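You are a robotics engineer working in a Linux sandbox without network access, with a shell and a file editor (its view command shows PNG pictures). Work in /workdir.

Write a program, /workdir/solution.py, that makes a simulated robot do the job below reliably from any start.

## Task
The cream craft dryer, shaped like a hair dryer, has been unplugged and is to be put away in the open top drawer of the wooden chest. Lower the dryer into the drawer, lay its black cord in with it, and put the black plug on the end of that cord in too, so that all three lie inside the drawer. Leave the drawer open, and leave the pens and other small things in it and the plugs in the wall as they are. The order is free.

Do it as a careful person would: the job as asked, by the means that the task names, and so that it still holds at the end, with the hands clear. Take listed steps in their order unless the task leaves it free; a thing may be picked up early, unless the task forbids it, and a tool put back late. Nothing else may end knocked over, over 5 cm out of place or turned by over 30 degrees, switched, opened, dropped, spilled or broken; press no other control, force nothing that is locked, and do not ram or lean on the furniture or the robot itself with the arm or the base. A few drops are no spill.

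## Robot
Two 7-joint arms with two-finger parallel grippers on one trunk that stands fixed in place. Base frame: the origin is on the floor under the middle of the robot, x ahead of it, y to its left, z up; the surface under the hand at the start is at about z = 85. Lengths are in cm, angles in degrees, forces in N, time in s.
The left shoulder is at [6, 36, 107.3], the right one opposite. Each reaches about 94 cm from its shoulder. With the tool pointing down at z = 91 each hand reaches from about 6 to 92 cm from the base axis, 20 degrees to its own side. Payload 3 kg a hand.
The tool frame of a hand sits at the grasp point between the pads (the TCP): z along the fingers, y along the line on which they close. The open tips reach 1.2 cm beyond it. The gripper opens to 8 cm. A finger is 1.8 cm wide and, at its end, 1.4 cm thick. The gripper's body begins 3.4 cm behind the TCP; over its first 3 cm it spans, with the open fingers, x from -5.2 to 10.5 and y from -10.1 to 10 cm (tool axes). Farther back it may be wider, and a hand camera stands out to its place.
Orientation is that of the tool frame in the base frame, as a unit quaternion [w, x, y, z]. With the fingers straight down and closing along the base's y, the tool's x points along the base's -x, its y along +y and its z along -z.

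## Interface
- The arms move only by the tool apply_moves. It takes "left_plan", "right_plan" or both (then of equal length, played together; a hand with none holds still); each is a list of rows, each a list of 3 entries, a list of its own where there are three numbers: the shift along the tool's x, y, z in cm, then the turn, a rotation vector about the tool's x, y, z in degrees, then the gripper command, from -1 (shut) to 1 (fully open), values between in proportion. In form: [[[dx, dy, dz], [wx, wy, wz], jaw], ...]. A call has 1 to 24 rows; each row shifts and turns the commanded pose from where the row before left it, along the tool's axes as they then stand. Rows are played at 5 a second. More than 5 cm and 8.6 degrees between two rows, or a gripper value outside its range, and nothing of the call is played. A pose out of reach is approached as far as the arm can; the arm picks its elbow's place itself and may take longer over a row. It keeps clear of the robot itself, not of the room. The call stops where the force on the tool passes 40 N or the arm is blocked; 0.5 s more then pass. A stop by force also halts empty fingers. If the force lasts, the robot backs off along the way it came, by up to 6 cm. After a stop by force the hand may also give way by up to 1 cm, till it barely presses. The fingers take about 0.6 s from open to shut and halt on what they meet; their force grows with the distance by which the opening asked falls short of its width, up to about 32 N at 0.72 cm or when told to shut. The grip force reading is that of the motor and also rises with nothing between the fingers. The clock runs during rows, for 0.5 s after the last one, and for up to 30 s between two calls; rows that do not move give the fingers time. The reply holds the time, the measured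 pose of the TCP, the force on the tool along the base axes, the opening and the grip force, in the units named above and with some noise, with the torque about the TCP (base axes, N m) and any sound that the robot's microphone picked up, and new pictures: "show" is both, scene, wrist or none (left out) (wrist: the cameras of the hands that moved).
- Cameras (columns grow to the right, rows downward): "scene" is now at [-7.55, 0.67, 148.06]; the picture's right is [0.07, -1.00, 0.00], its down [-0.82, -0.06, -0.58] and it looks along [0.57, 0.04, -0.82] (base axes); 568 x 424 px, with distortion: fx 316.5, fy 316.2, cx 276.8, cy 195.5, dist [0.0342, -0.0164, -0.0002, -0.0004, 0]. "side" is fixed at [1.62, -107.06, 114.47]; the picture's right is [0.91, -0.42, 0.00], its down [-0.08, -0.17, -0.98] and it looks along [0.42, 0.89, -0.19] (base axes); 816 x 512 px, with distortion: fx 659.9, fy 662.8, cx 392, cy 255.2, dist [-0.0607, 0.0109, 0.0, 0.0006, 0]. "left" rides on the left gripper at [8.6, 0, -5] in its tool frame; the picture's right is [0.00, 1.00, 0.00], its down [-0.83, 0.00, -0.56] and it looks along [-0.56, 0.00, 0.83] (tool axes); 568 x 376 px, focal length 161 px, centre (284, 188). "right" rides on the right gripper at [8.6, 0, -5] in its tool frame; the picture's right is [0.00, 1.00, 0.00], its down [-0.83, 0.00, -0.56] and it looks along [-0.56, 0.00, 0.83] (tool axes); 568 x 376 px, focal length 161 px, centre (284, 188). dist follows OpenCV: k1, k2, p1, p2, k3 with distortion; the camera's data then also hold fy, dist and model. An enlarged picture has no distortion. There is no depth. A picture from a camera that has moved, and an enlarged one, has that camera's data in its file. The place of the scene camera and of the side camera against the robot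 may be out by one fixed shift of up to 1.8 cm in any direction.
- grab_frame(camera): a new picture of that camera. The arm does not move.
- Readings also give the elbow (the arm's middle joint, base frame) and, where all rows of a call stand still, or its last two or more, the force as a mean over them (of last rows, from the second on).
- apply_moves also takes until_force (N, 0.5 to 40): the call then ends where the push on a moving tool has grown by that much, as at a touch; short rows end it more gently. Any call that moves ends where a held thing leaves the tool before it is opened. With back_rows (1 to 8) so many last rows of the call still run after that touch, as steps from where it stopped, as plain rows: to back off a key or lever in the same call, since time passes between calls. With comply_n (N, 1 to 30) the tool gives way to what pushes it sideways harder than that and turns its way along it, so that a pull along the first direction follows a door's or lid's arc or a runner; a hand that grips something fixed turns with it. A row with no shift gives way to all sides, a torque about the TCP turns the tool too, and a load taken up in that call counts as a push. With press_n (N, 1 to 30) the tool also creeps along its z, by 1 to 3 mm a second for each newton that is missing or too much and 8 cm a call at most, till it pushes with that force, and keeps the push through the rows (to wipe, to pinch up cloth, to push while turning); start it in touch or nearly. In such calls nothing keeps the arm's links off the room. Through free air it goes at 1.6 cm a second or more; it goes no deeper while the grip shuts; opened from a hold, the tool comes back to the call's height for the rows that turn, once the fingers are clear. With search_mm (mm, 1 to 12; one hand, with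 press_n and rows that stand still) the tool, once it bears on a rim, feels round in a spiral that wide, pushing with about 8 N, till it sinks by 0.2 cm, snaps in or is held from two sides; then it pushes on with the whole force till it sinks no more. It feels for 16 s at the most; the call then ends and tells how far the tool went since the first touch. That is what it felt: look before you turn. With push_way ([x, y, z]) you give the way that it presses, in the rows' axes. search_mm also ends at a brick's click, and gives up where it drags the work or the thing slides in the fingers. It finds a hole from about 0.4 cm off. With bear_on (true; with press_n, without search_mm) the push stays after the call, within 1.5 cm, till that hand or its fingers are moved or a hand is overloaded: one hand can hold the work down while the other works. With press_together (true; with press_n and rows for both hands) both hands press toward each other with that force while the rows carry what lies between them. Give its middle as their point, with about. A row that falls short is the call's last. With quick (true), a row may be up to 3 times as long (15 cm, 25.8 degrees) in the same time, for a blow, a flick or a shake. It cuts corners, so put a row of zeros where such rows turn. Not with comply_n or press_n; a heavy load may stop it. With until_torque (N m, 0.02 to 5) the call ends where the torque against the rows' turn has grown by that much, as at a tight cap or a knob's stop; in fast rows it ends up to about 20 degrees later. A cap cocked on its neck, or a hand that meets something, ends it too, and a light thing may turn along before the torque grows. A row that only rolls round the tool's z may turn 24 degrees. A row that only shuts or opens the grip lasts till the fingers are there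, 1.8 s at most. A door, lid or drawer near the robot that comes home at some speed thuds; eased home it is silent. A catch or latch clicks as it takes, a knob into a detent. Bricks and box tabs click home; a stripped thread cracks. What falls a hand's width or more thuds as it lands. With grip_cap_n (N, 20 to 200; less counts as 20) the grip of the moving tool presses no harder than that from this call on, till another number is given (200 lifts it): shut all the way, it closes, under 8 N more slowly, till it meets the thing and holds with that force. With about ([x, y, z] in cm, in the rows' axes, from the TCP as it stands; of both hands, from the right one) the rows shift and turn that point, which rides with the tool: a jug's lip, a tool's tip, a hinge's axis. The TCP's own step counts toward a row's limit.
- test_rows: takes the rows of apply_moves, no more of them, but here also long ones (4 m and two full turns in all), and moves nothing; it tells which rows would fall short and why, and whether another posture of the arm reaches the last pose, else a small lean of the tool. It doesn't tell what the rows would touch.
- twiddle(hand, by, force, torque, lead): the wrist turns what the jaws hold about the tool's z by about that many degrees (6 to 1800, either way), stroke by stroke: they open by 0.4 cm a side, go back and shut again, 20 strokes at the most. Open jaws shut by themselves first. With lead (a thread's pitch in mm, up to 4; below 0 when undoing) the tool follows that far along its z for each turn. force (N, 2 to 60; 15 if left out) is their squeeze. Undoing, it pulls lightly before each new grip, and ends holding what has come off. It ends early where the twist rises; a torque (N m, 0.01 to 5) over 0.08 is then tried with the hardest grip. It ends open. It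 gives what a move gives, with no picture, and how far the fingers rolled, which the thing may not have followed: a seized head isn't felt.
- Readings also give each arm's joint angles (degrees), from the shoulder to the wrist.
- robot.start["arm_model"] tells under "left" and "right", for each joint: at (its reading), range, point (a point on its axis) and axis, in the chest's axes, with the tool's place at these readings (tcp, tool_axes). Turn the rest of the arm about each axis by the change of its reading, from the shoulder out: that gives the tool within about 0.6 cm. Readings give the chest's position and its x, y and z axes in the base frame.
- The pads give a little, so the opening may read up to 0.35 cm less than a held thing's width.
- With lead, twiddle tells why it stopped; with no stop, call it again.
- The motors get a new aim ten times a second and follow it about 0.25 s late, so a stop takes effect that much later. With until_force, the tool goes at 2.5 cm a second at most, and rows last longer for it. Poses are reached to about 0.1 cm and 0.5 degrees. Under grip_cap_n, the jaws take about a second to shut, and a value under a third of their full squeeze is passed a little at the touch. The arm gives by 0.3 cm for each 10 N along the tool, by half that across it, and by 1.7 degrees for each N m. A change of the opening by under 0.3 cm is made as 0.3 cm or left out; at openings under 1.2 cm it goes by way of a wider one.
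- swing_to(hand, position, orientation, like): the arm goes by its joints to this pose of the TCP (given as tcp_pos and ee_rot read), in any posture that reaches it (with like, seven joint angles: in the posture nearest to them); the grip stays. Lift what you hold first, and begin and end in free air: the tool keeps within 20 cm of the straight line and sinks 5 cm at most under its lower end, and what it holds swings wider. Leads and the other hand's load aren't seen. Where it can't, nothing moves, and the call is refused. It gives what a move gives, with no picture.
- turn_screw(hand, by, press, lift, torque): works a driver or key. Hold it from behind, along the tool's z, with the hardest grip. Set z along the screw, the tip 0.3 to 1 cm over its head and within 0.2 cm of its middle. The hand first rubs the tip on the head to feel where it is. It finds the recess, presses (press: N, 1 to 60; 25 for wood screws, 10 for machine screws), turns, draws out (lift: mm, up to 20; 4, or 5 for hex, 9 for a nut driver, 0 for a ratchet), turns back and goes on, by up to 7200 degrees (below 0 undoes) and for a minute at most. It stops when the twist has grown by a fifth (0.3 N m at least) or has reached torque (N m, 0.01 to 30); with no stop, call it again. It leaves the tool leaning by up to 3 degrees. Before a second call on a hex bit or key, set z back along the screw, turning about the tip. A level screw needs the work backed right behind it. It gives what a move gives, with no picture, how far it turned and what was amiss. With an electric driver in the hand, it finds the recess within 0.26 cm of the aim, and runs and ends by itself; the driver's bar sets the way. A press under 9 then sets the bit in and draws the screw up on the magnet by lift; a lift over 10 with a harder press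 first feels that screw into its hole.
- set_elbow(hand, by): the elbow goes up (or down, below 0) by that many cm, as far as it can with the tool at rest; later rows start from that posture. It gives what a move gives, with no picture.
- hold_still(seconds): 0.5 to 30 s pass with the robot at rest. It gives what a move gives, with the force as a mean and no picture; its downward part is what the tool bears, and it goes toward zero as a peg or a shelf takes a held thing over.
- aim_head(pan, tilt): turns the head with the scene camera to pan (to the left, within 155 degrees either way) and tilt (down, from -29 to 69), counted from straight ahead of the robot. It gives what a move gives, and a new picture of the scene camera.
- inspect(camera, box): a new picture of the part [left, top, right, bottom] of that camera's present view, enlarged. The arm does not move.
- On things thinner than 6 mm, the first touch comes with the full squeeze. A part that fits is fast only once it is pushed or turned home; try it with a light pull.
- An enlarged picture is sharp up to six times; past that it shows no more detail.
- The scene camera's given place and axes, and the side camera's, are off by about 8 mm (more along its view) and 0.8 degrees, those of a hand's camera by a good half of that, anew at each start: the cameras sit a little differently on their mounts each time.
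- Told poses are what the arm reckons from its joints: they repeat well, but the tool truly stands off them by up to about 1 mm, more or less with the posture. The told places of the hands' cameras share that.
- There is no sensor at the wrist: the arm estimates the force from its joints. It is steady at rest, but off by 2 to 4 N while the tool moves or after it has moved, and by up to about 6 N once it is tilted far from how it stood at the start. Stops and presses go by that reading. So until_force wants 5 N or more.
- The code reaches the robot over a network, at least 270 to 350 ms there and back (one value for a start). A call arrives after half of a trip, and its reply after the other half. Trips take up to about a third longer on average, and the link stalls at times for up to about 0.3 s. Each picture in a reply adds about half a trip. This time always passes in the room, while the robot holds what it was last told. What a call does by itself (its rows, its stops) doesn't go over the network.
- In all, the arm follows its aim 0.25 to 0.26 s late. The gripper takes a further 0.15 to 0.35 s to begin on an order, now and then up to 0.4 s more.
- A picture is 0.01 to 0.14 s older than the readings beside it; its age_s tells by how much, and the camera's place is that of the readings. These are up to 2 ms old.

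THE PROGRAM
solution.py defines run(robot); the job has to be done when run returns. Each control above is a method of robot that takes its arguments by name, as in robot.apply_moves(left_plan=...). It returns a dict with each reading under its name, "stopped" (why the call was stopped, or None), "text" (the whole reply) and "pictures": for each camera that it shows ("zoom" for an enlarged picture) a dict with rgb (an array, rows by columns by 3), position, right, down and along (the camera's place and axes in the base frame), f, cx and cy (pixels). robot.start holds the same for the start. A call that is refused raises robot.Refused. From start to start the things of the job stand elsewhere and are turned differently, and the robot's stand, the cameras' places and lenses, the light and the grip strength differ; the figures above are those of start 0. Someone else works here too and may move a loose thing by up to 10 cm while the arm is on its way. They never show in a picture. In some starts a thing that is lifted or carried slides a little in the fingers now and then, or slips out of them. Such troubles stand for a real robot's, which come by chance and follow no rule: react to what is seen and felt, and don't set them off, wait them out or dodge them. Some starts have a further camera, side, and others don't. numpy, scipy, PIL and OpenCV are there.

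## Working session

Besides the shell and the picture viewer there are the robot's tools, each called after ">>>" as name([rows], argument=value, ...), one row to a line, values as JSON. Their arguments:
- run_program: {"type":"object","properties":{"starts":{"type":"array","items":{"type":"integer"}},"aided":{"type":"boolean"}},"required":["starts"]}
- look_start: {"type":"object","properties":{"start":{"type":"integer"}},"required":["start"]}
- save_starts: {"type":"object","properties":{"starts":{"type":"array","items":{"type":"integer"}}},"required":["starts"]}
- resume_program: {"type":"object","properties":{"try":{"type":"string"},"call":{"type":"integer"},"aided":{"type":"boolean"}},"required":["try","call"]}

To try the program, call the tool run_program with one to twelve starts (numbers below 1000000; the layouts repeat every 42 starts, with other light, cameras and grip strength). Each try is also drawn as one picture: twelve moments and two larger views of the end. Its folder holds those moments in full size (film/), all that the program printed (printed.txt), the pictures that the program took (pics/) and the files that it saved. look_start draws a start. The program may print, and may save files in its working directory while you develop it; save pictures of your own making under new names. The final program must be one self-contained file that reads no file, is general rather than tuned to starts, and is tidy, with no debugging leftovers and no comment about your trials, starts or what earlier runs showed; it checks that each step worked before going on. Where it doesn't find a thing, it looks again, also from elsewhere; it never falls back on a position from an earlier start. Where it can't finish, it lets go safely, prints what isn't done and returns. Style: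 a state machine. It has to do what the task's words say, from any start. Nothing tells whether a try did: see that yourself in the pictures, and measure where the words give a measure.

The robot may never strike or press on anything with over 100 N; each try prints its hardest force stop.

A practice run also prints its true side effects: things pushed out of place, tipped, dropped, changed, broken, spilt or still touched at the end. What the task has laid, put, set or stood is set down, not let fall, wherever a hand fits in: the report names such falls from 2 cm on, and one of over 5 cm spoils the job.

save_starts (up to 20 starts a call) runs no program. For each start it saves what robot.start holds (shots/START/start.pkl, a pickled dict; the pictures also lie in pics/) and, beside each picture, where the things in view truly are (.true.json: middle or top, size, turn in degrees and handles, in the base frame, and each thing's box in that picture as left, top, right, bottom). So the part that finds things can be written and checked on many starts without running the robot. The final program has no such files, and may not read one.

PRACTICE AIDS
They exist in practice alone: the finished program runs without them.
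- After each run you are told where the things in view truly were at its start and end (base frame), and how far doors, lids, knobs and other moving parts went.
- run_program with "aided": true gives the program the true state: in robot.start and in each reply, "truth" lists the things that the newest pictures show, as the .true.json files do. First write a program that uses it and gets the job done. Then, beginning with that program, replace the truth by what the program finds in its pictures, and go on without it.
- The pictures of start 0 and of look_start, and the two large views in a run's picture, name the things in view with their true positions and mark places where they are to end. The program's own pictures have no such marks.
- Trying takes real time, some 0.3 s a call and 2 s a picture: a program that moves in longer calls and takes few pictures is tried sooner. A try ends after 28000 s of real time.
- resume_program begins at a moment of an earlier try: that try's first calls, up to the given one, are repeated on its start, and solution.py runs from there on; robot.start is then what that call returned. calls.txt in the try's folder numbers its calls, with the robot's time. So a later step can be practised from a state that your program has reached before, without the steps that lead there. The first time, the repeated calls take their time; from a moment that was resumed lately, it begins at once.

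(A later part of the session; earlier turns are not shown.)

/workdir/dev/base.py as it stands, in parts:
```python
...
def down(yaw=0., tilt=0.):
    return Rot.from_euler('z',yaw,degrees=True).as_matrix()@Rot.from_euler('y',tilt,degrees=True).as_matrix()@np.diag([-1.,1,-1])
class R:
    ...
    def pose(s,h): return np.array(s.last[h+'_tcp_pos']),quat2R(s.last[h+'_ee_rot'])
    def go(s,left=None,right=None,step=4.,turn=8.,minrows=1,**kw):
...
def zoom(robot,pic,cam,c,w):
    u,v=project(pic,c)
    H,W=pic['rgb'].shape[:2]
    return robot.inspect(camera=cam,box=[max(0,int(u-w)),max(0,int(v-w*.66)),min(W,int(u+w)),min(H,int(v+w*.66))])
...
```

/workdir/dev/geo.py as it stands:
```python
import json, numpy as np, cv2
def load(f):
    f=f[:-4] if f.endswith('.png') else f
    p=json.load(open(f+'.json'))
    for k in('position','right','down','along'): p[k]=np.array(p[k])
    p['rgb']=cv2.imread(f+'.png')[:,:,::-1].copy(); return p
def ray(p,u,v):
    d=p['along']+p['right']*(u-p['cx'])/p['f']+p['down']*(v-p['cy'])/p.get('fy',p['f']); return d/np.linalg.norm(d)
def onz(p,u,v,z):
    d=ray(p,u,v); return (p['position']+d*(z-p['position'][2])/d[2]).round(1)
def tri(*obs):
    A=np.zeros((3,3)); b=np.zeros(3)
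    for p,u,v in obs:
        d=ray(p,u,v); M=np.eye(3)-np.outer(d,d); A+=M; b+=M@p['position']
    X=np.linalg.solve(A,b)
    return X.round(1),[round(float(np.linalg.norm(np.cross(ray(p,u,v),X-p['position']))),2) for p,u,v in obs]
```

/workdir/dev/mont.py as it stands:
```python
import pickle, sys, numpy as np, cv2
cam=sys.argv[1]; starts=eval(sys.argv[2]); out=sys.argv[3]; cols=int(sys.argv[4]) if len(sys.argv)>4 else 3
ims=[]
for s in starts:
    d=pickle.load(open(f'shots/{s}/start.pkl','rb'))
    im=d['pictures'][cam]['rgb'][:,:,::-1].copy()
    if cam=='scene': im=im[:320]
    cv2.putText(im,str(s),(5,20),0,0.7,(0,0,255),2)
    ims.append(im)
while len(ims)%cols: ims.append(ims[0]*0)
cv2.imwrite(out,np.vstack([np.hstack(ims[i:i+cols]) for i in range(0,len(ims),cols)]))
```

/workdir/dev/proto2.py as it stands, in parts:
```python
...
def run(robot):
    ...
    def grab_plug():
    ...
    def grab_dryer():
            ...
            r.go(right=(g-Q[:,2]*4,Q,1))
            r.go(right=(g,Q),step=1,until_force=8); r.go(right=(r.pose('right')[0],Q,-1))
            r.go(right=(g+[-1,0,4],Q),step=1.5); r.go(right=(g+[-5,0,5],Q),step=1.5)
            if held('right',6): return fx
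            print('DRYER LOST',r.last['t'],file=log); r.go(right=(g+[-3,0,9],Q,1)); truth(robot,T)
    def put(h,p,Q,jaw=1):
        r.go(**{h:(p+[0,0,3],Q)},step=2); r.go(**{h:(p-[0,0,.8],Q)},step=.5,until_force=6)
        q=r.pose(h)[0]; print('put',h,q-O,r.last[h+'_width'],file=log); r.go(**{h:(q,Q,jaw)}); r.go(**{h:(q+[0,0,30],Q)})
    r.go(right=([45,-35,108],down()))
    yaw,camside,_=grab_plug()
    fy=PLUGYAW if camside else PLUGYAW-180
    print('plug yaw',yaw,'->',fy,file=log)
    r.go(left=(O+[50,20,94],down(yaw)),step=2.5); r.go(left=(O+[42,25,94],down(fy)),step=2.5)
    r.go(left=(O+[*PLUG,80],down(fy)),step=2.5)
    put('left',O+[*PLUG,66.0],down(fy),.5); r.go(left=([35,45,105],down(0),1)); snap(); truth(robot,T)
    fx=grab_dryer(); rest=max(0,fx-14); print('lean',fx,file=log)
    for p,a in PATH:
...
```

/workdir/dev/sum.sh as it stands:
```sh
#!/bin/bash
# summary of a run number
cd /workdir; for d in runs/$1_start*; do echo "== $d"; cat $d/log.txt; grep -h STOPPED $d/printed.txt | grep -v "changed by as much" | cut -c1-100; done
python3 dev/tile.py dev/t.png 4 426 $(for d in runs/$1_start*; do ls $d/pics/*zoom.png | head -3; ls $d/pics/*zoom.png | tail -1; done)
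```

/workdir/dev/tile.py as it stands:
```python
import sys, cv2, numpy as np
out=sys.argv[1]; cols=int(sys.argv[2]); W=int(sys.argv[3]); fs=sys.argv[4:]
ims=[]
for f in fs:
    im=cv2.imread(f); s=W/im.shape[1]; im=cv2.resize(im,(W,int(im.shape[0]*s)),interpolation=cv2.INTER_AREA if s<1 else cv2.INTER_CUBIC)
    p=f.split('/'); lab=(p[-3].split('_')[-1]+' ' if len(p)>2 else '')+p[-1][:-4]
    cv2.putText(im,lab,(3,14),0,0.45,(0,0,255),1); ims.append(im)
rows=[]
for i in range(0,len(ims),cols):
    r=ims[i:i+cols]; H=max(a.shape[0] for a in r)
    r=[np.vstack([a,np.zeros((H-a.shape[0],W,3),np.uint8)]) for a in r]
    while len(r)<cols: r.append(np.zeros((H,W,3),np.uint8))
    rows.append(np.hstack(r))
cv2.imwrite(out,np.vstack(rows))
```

>>> run_program(starts=[0,1,3,8], aided=true)

```text
start 0: the program ran to its end; ended at 75 s after 47 calls; force stops 0; side effects: none; picture: runs/010_start0/film.png
truly, at the start (base frame, cm): craft dryer middle [77.5, -15.1, 90.9], turned 0.0 degrees; top craft chest drawer inside top [49.2, 10.0, 63.6], turned -90.0 degrees; craft dryer cord middle [58.2, -11.3, 84.8]; craft dryer plug middle [56.4, 14.1, 87.1], turned 18.0 degrees; light box power button middle [63.8, -24.5, 87.2], slid to -0.0 (shut 0.0, open 0.2); dryer switch middle [73.8, -17.8, 91.5], slid to 0.0 (shut 0.0, open 1.4); light box middle [77.8, -8.0, 86.1], turned -90.0 degrees; rubber stamp middle [65.0, 50.0, 88.9], turned 0.0 degrees; desk lamp middle [80.9, 40.0, 107.8], turned -90.0 degrees; desk lamp switch middle [88.1, 35.3, 87.2], slid to -0.0 (shut 0.0, open 0.2); eraser middle [51.9, -17.1, 64.1], turned -91.0 degrees; desk fan vanes middle [81.1, -59.0, 111.5], turned to 0.0 degrees (shut 0.0, open 180.0); desk fan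 speed dial middle [78.3, -59.0, 89.7], turned to 0.0 degrees (shut 0.0, open 120.0); desk fan middle [85.3, -59.0, 104.9], turned -90.0 degrees; highlighter middle [61.1, -5.3, 64.4], turned -95.0 degrees
truly, at the end (base frame, cm): craft dryer middle [47.7, 11.0, 67.0], turned 30.0 degrees; top craft chest drawer inside top [49.2, 10.0, 63.6], turned -90.0 degrees; craft dryer cord middle [39.0, 1.5, 65.8]; craft dryer plug middle [41.8, 24.3, 65.7], turned 8.0 degrees; light box power button middle [63.8, -24.5, 87.2], slid to -0.0 (shut 0.0, open 0.2); top craft chest drawer middle [42.5, 10.0, 68.1], slid to 30.0 (shut 0.0, open 39.3); dryer switch middle [46.0, 6.9, 68.3], slid to -0.0 (shut 0.0, open 1.4); marker pen middle [50.8, 4.6, 64.5], turned -86.0 degrees; pencil middle [39.6, -7.9, 63.9], turned -98.0 degrees
truly, parts that move: light box power button slides from 0 (shut) to 2 (open) mm: -0 at the start, -0 to -0 on the way, -0 at the end; dryer switch slides from 0 (shut) to 14 (open) mm: 0 at the start, 0 to 0 on the way, -0 at the end; desk lamp switch slides from 0 (shut) to 2 (open) mm: -0 at the start, -0 to -0 on the way, -0 at the end; desk fan vanes turns from 0 (shut) to 180 (open) degrees: 0 at the start, 0 to 0 on the way, 0 at the end; desk fan speed dial turns from 0 (shut) to 120 (open) degrees: 0 at the start, 0 to 0 on the way, 0 at the end; top craft chest drawer slides from 0 (shut) to 393 (open) mm: 300 at the start, 300 to 300 on the way, 300 at the end; middle craft chest drawer slides from 0 (shut) to 393 (open) mm: 0 at the start, 0 to 0 on the way, 0 at the end
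STOPPED stopped in row 8 (left hand): the force on the tool changed by as much as was asked; the commanded pose now lies on the row's line, as far along as the tool got
STOPPED stopped in row 7 (right hand): the force on the tool changed by as much as was asked; the commanded pose now lies on the row's line, as far along as the tool got

start 1: the program ran to its end; ended at 78 s after 47 calls; force stops 0; side effects: none; picture: runs/010_start1/film.png
truly, at the start (base frame, cm): craft dryer middle [82.5, -5.1, 90.9], turned 0.0 degrees; top craft chest drawer inside top [54.2, 20.0, 63.6], turned -90.0 degrees; craft dryer cord middle [65.6, 4.4, 87.3]; craft dryer plug middle [77.6, 32.4, 86.9], turned 21.0 degrees; light box power button middle [68.8, -14.5, 87.2], slid to -0.0 (shut 0.0, open 0.2); dryer switch middle [78.8, -7.8, 91.5], slid to 0.0 (shut 0.0, open 1.4); light box middle [82.8, 2.0, 86.1], turned -90.0 degrees; desk fan vanes middle [86.1, -49.0, 111.5], turned to 0.0 degrees (shut 0.0, open 180.0); desk fan speed dial middle [83.3, -49.0, 89.7], turned to 0.0 degrees (shut 0.0, open 120.0); desk fan middle [90.3, -49.0, 104.9], turned -90.0 degrees; light box plug middle [108.8, -14.0, 100.0], turned -90.0 degrees; rubber stamp middle [70.0, 60.0, 88.9], turned 0.0 degrees; eraser middle [56.9, -7.1, 64.1], turned -91.0 degrees; light box cord middle [105.0, -9.0, 87.8]
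truly, at the end (base frame, cm): craft dryer middle [50.1, 20.9, 67.2], turned 19.0 degrees; top craft chest drawer inside top [54.2, 20.0, 63.6], turned -90.0 degrees; craft dryer cord middle [40.8, 14.6, 68.8]; craft dryer plug middle [45.9, 44.4, 65.5], turned 24.0 degrees; dryer switch middle [47.5, 17.2, 68.3], slid to 0.0 (shut 0.0, open 1.4); top craft chest drawer middle [47.5, 20.0, 68.1], slid to 30.0 (shut 0.0, open 39.3); marker pen middle [55.4, 14.4, 64.5], turned -88.0 degrees; pencil middle [45.9, 1.9, 63.9], turned -101.0 degrees
truly, parts that move: light box power button slides from 0 (shut) to 2 (open) mm: -0 at the start, -0 to -0 on the way, -0 at the end; dryer switch slides from 0 (shut) to 14 (open) mm: 0 at the start, 0 to 0 on the way, 0 at the end; desk fan vanes turns from 0 (shut) to 180 (open) degrees: 0 at the start, 0 to 0 on the way, 0 at the end; desk fan speed dial turns from 0 (shut) to 120 (open) degrees: 0 at the start, 0 to 0 on the way, 0 at the end; top craft chest drawer slides from 0 (shut) to 393 (open) mm: 300 at the start, 300 to 300 on the way, 300 at the end; desk lamp switch slides from 0 (shut) to 2 (open) mm: -0 at the start, -0 to -0 on the way, -0 at the end; middle craft chest drawer slides from 0 (shut) to 393 (open) mm: 0 at the start, 0 to 0 on the way, 0 at the end
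STOPPED stopped in row 8 (left hand): the force on the tool changed by as much as was asked; the commanded pose now lies on the row's line, as far along as the tool got
STOPPED stopped in row 8 (right hand): the force on the tool changed by as much as was asked; the commanded pose now lies on the row's line, as far along as the tool got

start 3: the program ran to its end; ended at 74 s after 49 calls; force stops 0; side effects: dryer plug was dropped, not set down; craft dryer plug was let fall 27 cm into its place; picture: runs/010_start3/film.png
truly, at the start (base frame, cm): craft dryer middle [77.5, -10.1, 90.9], turned 0.0 degrees; top craft chest drawer inside top [49.2, 15.0, 63.6], turned -90.0 degrees; craft dryer cord middle [58.2, 4.8, 84.9]; craft dryer plug middle [58.6, 25.4, 87.0], turned 161.0 degrees; light box power button middle [63.8, -19.5, 87.2], slid to -0.0 (shut 0.0, open 0.2); dryer switch middle [73.8, -12.8, 91.5], slid to 0.0 (shut 0.0, open 1.4); rubber stamp middle [65.0, 55.0, 88.9], turned 0.0 degrees; light box middle [77.8, -3.0, 86.1], turned -90.0 degrees; desk lamp middle [80.9, 45.0, 107.8], turned -90.0 degrees; desk lamp switch middle [88.1, 40.3, 87.2], slid to -0.0 (shut 0.0, open 0.2); eraser middle [51.9, -12.1, 64.1], turned -91.0 degrees; highlighter middle [61.1, -0.3, 64.4], turned -95.0 degrees; light box cord middle [100.0, -14.0, 87.8]; light box plug middle [103.8, -19.0, 100.0], turned -90.0 degrees; eraser middle [60.8, 47.0, 64.1], turned -61.0 degrees; pencil middle [40.5, 36.2, 63.9], turned -121.0 degrees
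truly, at the end (base frame, cm): craft dryer middle [44.8, 15.8, 67.3], turned 9.0 degrees; top craft chest drawer inside top [49.2, 15.0, 63.6], turned -90.0 degrees; craft dryer cord middle [43.2, 20.8, 64.4]; craft dryer plug middle [54.1, 21.5, 65.6], turned 69.0 degrees; light box power button middle [63.8, -19.5, 87.2], slid to -0.0 (shut 0.0, open 0.2); top craft chest drawer middle [42.5, 15.0, 68.1], slid to 30.0 (shut 0.0, open 39.3); dryer switch middle [41.6, 12.6, 67.9], slid to 0.0 (shut 0.0, open 1.4); marker pen middle [50.4, 9.4, 64.5], turned -88.0 degrees; pencil middle [40.0, -3.0, 63.9], turned -98.0 degrees
truly, parts that move: light box power button slides from 0 (shut) to 2 (open) mm: -0 at the start, -0 to -0 on the way, -0 at the end; dryer switch slides from 0 (shut) to 14 (open) mm: 0 at the start, 0 to 0 on the way, 0 at the end; desk lamp switch slides from 0 (shut) to 2 (open) mm: -0 at the start, -0 to -0 on the way, -0 at the end; desk fan vanes turns from 0 (shut) to 180 (open) degrees: 0 at the start, 0 to 0 on the way, 0 at the end; desk fan speed dial turns from 0 (shut) to 120 (open) degrees: 0 at the start, 0 to 0 on the way, 0 at the end; top craft chest drawer slides from 0 (shut) to 393 (open) mm: 300 at the start, 300 to 300 on the way, 300 at the end
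STOPPED stopped in row 8 (right hand): the force on the tool changed by as much as was asked; the commanded pose now lies on the row's line, as far along as the tool got

start 8: the program ran to its end; ended at 81 s after 47 calls; force stops 0; side effects: none; picture: runs/010_start8/film.png
truly, at the start (base frame, cm): craft dryer middle [77.5, -10.1, 90.9], turned 0.0 degrees; top craft chest drawer inside top [49.2, 15.0, 63.6], turned -90.0 degrees; craft dryer cord middle [66.4, 6.9, 87.0]; craft dryer plug middle [74.5, 26.5, 86.9], turned 138.0 degrees; light box power button middle [63.8, -19.5, 87.2], slid to -0.0 (shut 0.0, open 0.2); dryer switch middle [73.8, -12.8, 91.5], slid to 0.0 (shut 0.0, open 1.4); light box middle [77.8, -3.0, 86.1], turned -90.0 degrees; eraser middle [51.9, -12.1, 64.1], turned -91.0 degrees; rubber stamp middle [65.0, 55.0, 88.9], turned 0.0 degrees; highlighter middle [61.1, -0.3, 64.4], turned -95.0 degrees
truly, at the end (base frame, cm): craft dryer middle [45.1, 15.8, 67.3], turned 10.0 degrees; top craft chest drawer inside top [49.2, 15.0, 63.6], turned -90.0 degrees; craft dryer cord middle [36.0, 12.4, 67.6]; craft dryer plug middle [41.8, 37.5, 65.5], turned -10.0 degrees; light box power button middle [63.8, -19.5, 87.2], slid to -0.0 (shut 0.0, open 0.2); top craft chest drawer middle [42.5, 15.0, 68.1], slid to 30.0 (shut 0.0, open 39.3); dryer switch middle [41.9, 12.5, 67.9], slid to 0.0 (shut 0.0, open 1.4); marker pen middle [50.4, 9.4, 64.5], turned -88.0 degrees; pencil middle [39.4, -2.8, 63.9], turned -99.0 degrees
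truly, parts that move: light box power button slides from 0 (shut) to 2 (open) mm: -0 at the start, -0 to -0 on the way, -0 at the end; dryer switch slides from 0 (shut) to 14 (open) mm: 0 at the start, 0 to 0 on the way, 0 at the end; desk fan vanes turns from 0 (shut) to 180 (open) degrees: 0 at the start, 0 to 0 on the way, 0 at the end; desk fan speed dial turns from 0 (shut) to 120 (open) degrees: 0 at the start, 0 to 0 on the way, 0 at the end; top craft chest drawer slides from 0 (shut) to 393 (open) mm: 300 at the start, 300 to 300 on the way, 300 at the end; desk lamp switch slides from 0 (shut) to 2 (open) mm: -0 at the start, -0 to -0 on the way, -0 at the end; middle craft chest drawer slides from 0 (shut) to 393 (open) mm: 0 at the start, 0 to 0 on the way, 0 at the end
STOPPED stopped in row 8 (left hand): the force on the tool changed by as much as was asked; the commanded pose now lies on the row's line, as far along as the tool got
STOPPED stopped in row 8 (right hand): the force on the tool changed by as much as was asked; the commanded pose now lies on the row's line, as far along as the tool got
```

```bash
cd /workdir; dev/sum.sh 010; cat runs/010_start3/calls.txt | head -16 | tr '\n' ';'
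```

```text
== runs/010_start0
plug yaw -72.0 -> -120
put left [40.99 36.98 65.93] 3.57
lean 0
put right [43.97 16.   68.31] 7.18
 dryer [47.7 11.  67. ] y30.0 t12; cordtop 71.0;  plug [41.8 24.3 65.7] y8.0 t5; MOVED marker pen 0.4 2; unseen ['pencil1', 'eraser0', 'eraser1', 'art brush', 'highlighter']
== runs/010_start1
plug yaw -69.0 -> -120
put left [41.06 37.05 65.98] 3.57
lean 18
put right [44.03 15.99 68.1 ] 7.21
 dryer [45.1 10.9 67.2] y19.0 t8; cordtop 79.3;  plug [40.9 34.4 65.5] y24.0 t29; MOVED pencil0 1.5 -2; unseen ['pencil1', 'eraser0', 'eraser1', 'art brush', 'highlighter']
== runs/010_start3
plug yaw 71.0 -> -120
put left [45.79 24.4  92.54] 3.58
lean 0
put right [44.06 15.89 67.83] 7.18
 dryer [44.8 10.8 67.3] y9.0 t0; cordtop 66.0;  plug [54.1 16.5 65.6] y69.0 t44; MOVED pencil0 0.6 1; unseen ['pencil1', 'eraser0', 'eraser1', 'art brush', 'highlighter']
== runs/010_start8
plug yaw 48.0 -> -120
put left [41.03 37.08 66.53] 3.58
lean 0
put right [44.   15.87 67.64] 7.17
 dryer [45.1 10.8 67.3] y10.0 t0; cordtop 74.5;  plug [41.8 32.5 65.5] y-10.0 t63; unseen ['pencil1', 'eraser0', 'eraser1', 'art brush', 'highlighter']
1 2.1 s apply_moves;2 4.7 s apply_moves;3 6.1 s apply_moves;4 6.4 s grab_frame;5 9.7 s apply_moves;6 11.2 s apply_moves;7 13.0 s apply_moves;8 14.2 s apply_moves;9 15.7 s apply_moves;10 19.5 s apply_moves;11 20.4 s apply_moves;12 21.4 s apply_moves;13 22.6 s apply_moves;14 23.8 s apply_moves;15 25.0 s apply_moves;16 26.5 s apply_moves;
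```

View /workdir/dev/t.png

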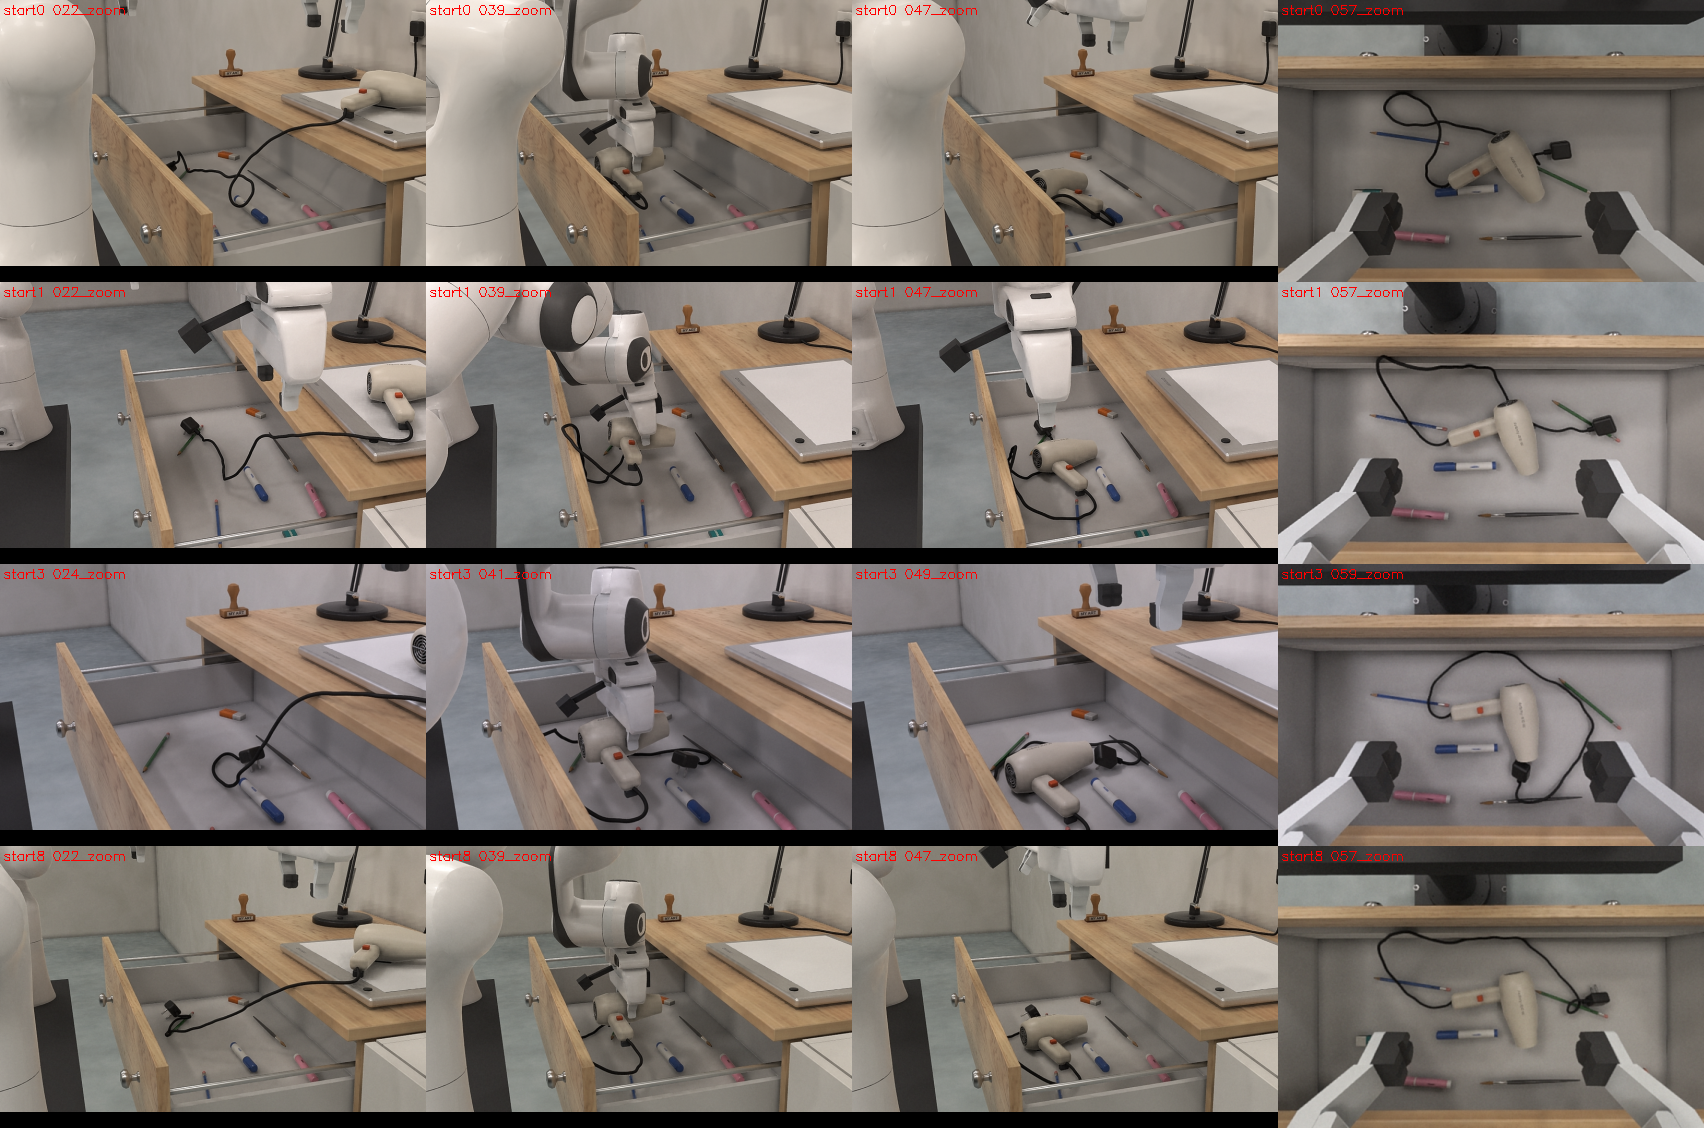

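```bash
cd /workdir/dev; python3 -c "
from geo import *
import glob
for s,O in ((0,[0,0]),(1,[5,10]),(3,[0,5]),(8,[0,5])):
    f=sorted(glob.glob(f'../runs/010_start{s}/pics/*zoom.png'))[-1]; p=load(f)
    a=p['rgb'].astype(float); m=(a[...,1]>a[...,0]*1.2)&(a[...,1]>a[...,2]*1.2)&(a[...,1]>25)
    v,u=np.nonzero(m); P=np.array([onz(p,x,y,64)[:2] for x,y in zip(u,v)])-O; P=P[P[:,1]>10]
    c=P.mean(0); w,V=np.linalg.eigh(np.cov(P.T)); d=V[:,1]*np.sign(V[1,1]); t=(P-c)@d
    print(s,(c+d*t.min()).round(1),(c+d*t.max()).round(1),np.degrees(np.arctan2(d[1],d[0])).round())
"
```

```text
0 [46.8 20.6] [51.6 30.8] 65.0
1 [36.8 25. ] [43.5 36.1] 59.0
3 [36.1 26.2] [44.5 36.5] 51.0
8 [41.9 21.3] [46.2 33.3] 70.0
```

```bash
which gcc cc g++ clang tcc rustc go as ld; python3 - <<'E'
import importlib.util as u
print([m for m in 'numba cffi ctypes matplotlib sklearn skimage torch jax mujoco cython'.split() if u.find_spec(m)])
E
cd /workdir; python3 dev/mont.py scene "range(24,40)" dev/m2.png 4; python3 - <<'E'
import pickle,json,glob,numpy as np,cv2,sys
sys.path.insert(0,'/workdir/dev')
ims=[]
for s in range(40):
    d=pickle.load(open(f'/workdir/shots/{s}/start.pkl','rb')); T={t['name']:t for t in json.load(open(f'/workdir/shots/{s}/pics/000_scene.true.json'))['things']}
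    p=d['pictures']['scene']; O=np.array(T['top craft chest drawer inside']['top'])-[49.2,10,63.6]
    X,Y=np.meshgrid(np.arange(95,42,-.33),np.arange(40,-32,-.33),indexing='ij'); P=np.stack([X+O[0],Y+O[1],X*0+86.5],-1)-p['position']
    z=P@p['along']; x=P@p['right']/z; y=P@p['down']/z; r2=x*x+y*y; k=1+p['dist'][0]*r2+p['dist'][1]*r2*r2
    im=cv2.remap(p['rgb'][:,:,::-1].copy(),(p['cx']+p['f']*x*k).astype('f4'),(p['cy']+p['fy']*y*k).astype('f4'),cv2.INTER_CUBIC)
    cv2.putText(im,str(s),(3,14),0,.5,(0,0,255),1); ims.append(im)
cv2.imwrite('/workdir/dev/t.png',np.vstack([np.hstack(ims[i:i+8]) for i in range(0,40,8)]))
E
```

```text
['ctypes', 'mujoco']which: no gcc in (/usr/local/sbin:/usr/local/bin:/usr/sbin:/usr/bin:/sbin:/bin)
which: no cc in (/usr/local/sbin:/usr/local/bin:/usr/sbin:/usr/bin:/sbin:/bin)
which: no g++ in (/usr/local/sbin:/usr/local/bin:/usr/sbin:/usr/bin:/sbin:/bin)
which: no clang in (/usr/local/sbin:/usr/local/bin:/usr/sbin:/usr/bin:/sbin:/bin)
which: no tcc in (/usr/local/sbin:/usr/local/bin:/usr/sbin:/usr/bin:/sbin:/bin)
which: no rustc in (/usr/local/sbin:/usr/local/bin:/usr/sbin:/usr/bin:/sbin:/bin)
which: no go in (/usr/local/sbin:/usr/local/bin:/usr/sbin:/usr/bin:/sbin:/bin)
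which: no as in (/usr/local/sbin:/usr/local/bin:/usr/sbin:/usr/bin:/sbin:/bin)
which: no ld in (/usr/local/sbin:/usr/local/bin:/usr/sbin:/usr/bin:/sbin:/bin)
```

View /workdir/dev/t.png

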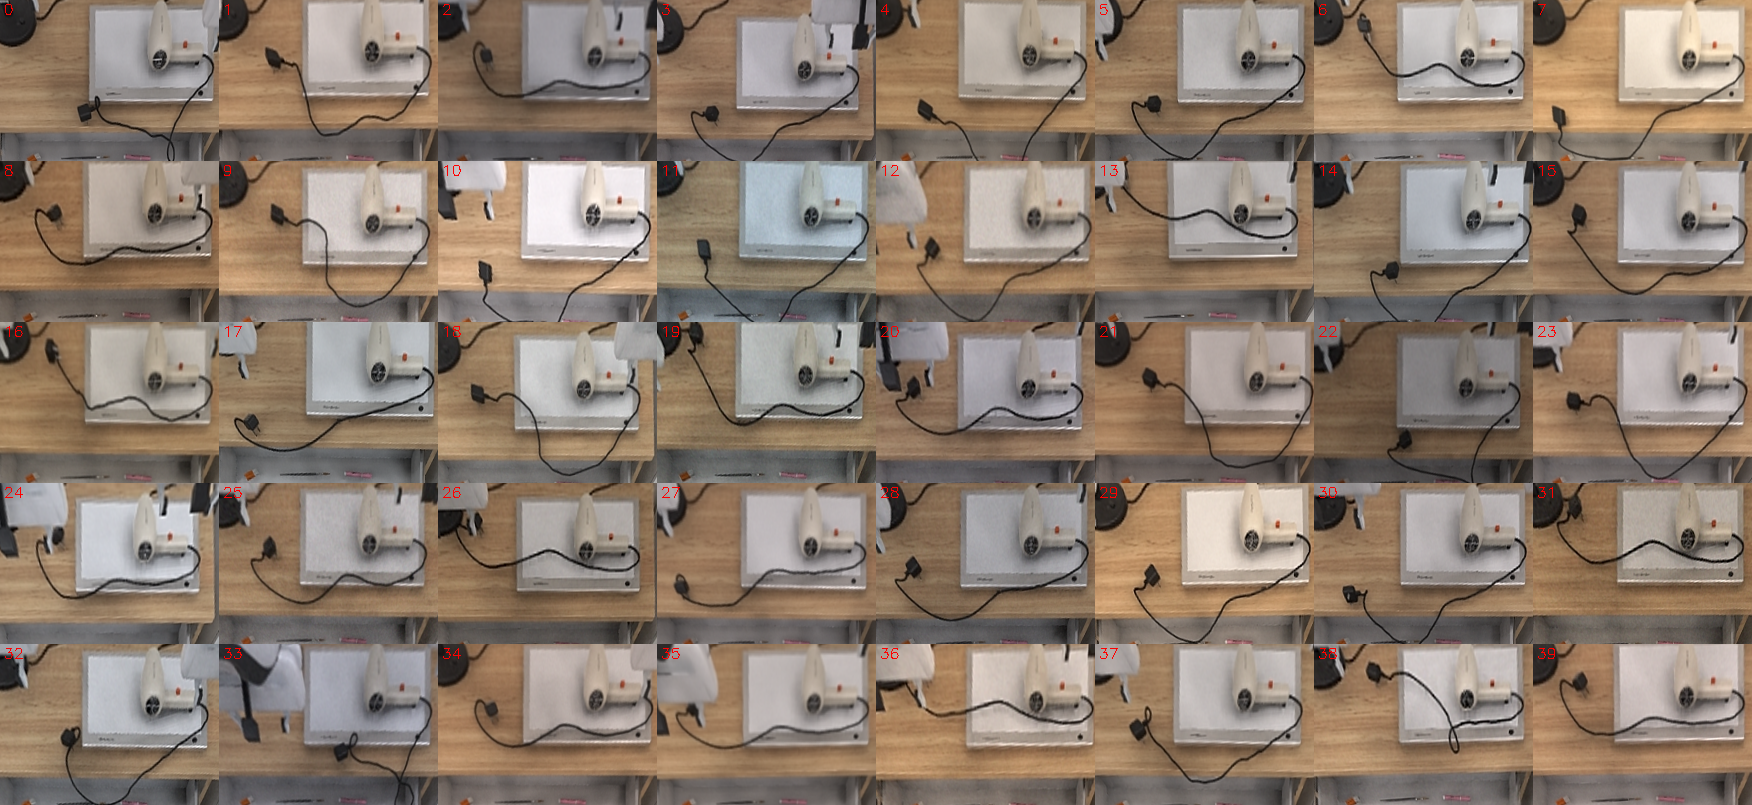

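```bash
cd /tmp; python3 -c "
import mujoco; print(getattr(mujoco,'__version__',None), hasattr(mujoco,'MjModel'))"
```

```text
3.10.0 True
```

```bash
cd /workdir; python3 - <<'E'
s=open('dev/proto2.py').read()
i=s.index("    r.go(right=([45,-35,108],down()))")
head=s[:i]
open('dev/head.py','w').write(head)
open('dev/calib.py','w').write(head+'''
    yaw,camside,rel=grab_plug(); print(yaw,camside,file=log)
    r.go(left=(O+[48,22,96],down(yaw)),step=2.5)
    grab_dryer(); robot.aim_head(pan=4,tilt=33); out=[]
    def pic(yl,yr,a,b,x=45,zl=118,zr=118):
        r.go(right=(O+[x,yr,zr],down(b)),left=(O+[x,yl,zl],down(a)),step=2.5); robot.hold_still(seconds=3)
        o=robot.grab_frame(camera='scene')
        s=robot.inspect(camera='scene',box=[110,60,450,315])['pictures']['zoom']; t=robot.grab_frame(camera='side')['pictures']['side']
        out.append(dict(L=r.pose('left'),R=r.pose('right'),scene=s,side=t,truth=o['truth'],fl=r.last['left_ft_force']))
    r.go(right=(O+[45,-15,100],down(0)),left=(O+[45,28,100],down(yaw)),step=2.5)
    pic(33,-20,-90,0); pic(25,-15,-90,0); pic(15,-15,-90,0); pic(20,-15,0,0); pic(20,-15,80,0); pic(20,-15,-30,0); pic(20,-15,-150,0); pic(20,-15,-220,0); pic(20,-15,-90,0)
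    pic(22,-15,-90,-90); pic(32,-20,-90,-90)
    pickle.dump(out,open('calib.pkl','wb')); log.close()
''')
E
cat dev/base.py dev/calib.py > solution.py
```

```text
(no output)
```

>>> run_program(starts=[21], aided=true)

```text
start 21: the program ran to its end; ended at 125 s after 72 calls; force stops 0; side effects: dryer is still touched; dryer plug is still touched; picture: runs/011_start21/film.png
truly, at the start (base frame, cm): craft dryer middle [77.5, -15.1, 90.9], turned 0.0 degrees; top craft chest drawer inside top [49.2, 10.0, 63.6], turned -90.0 degrees; craft dryer cord middle [60.5, -7.2, 87.1]; craft dryer plug middle [74.8, 24.0, 87.1], turned -26.0 degrees; light box power button middle [63.8, -24.5, 87.2], slid to -0.0 (shut 0.0, open 0.2); dryer switch middle [73.8, -17.8, 91.5], slid to 0.0 (shut 0.0, open 1.4); light box middle [77.8, -8.0, 86.1], turned -90.0 degrees; rubber stamp middle [65.0, 50.0, 88.9], turned 0.0 degrees; desk lamp middle [80.9, 40.0, 107.8], turned -90.0 degrees; desk fan vanes middle [81.1, -59.0, 111.5], turned to 0.0 degrees (shut 0.0, open 180.0); desk fan speed dial middle [78.3, -59.0, 89.7], turned to 0.0 degrees (shut 0.0, open 120.0)
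truly, at the end (base frame, cm): craft dryer middle [39.8, -20.2, 117.7], turned -90.0 degrees; top craft chest drawer inside top [49.2, 10.0, 63.6], turned -90.0 degrees; craft dryer cord middle [33.8, 13.8, 107.1]; craft dryer plug middle [44.9, 32.1, 117.7], turned -180.0 degrees; dryer switch middle [37.2, -16.5, 118.3], slid to -0.0 (shut 0.0, open 1.4); light box power button middle [63.8, -24.5, 87.2], slid to -0.0 (shut 0.0, open 0.2); rubber stamp middle [65.0, 50.0, 88.9], turned 0.0 degrees
truly, parts that move: light box power button slides from 0 (shut) to 2 (open) mm: -0 at the start, -0 to -0 on the way, -0 at the end; dryer switch slides from 0 (shut) to 14 (open) mm: 0 at the start, 0 to 0 on the way, -0 at the end; desk fan vanes turns from 0 (shut) to 180 (open) degrees: 0 at the start, 0 to 0 on the way, 0 at the end; desk fan speed dial turns from 0 (shut) to 120 (open) degrees: 0 at the start, 0 to 0 on the way, 0 at the end; top craft chest drawer slides from 0 (shut) to 393 (open) mm: 300 at the start, 300 to 300 on the way, 300 at the end; desk lamp switch slides from 0 (shut) to 2 (open) mm: -0 at the start, -0 to -0 on the way, -0 at the end
```

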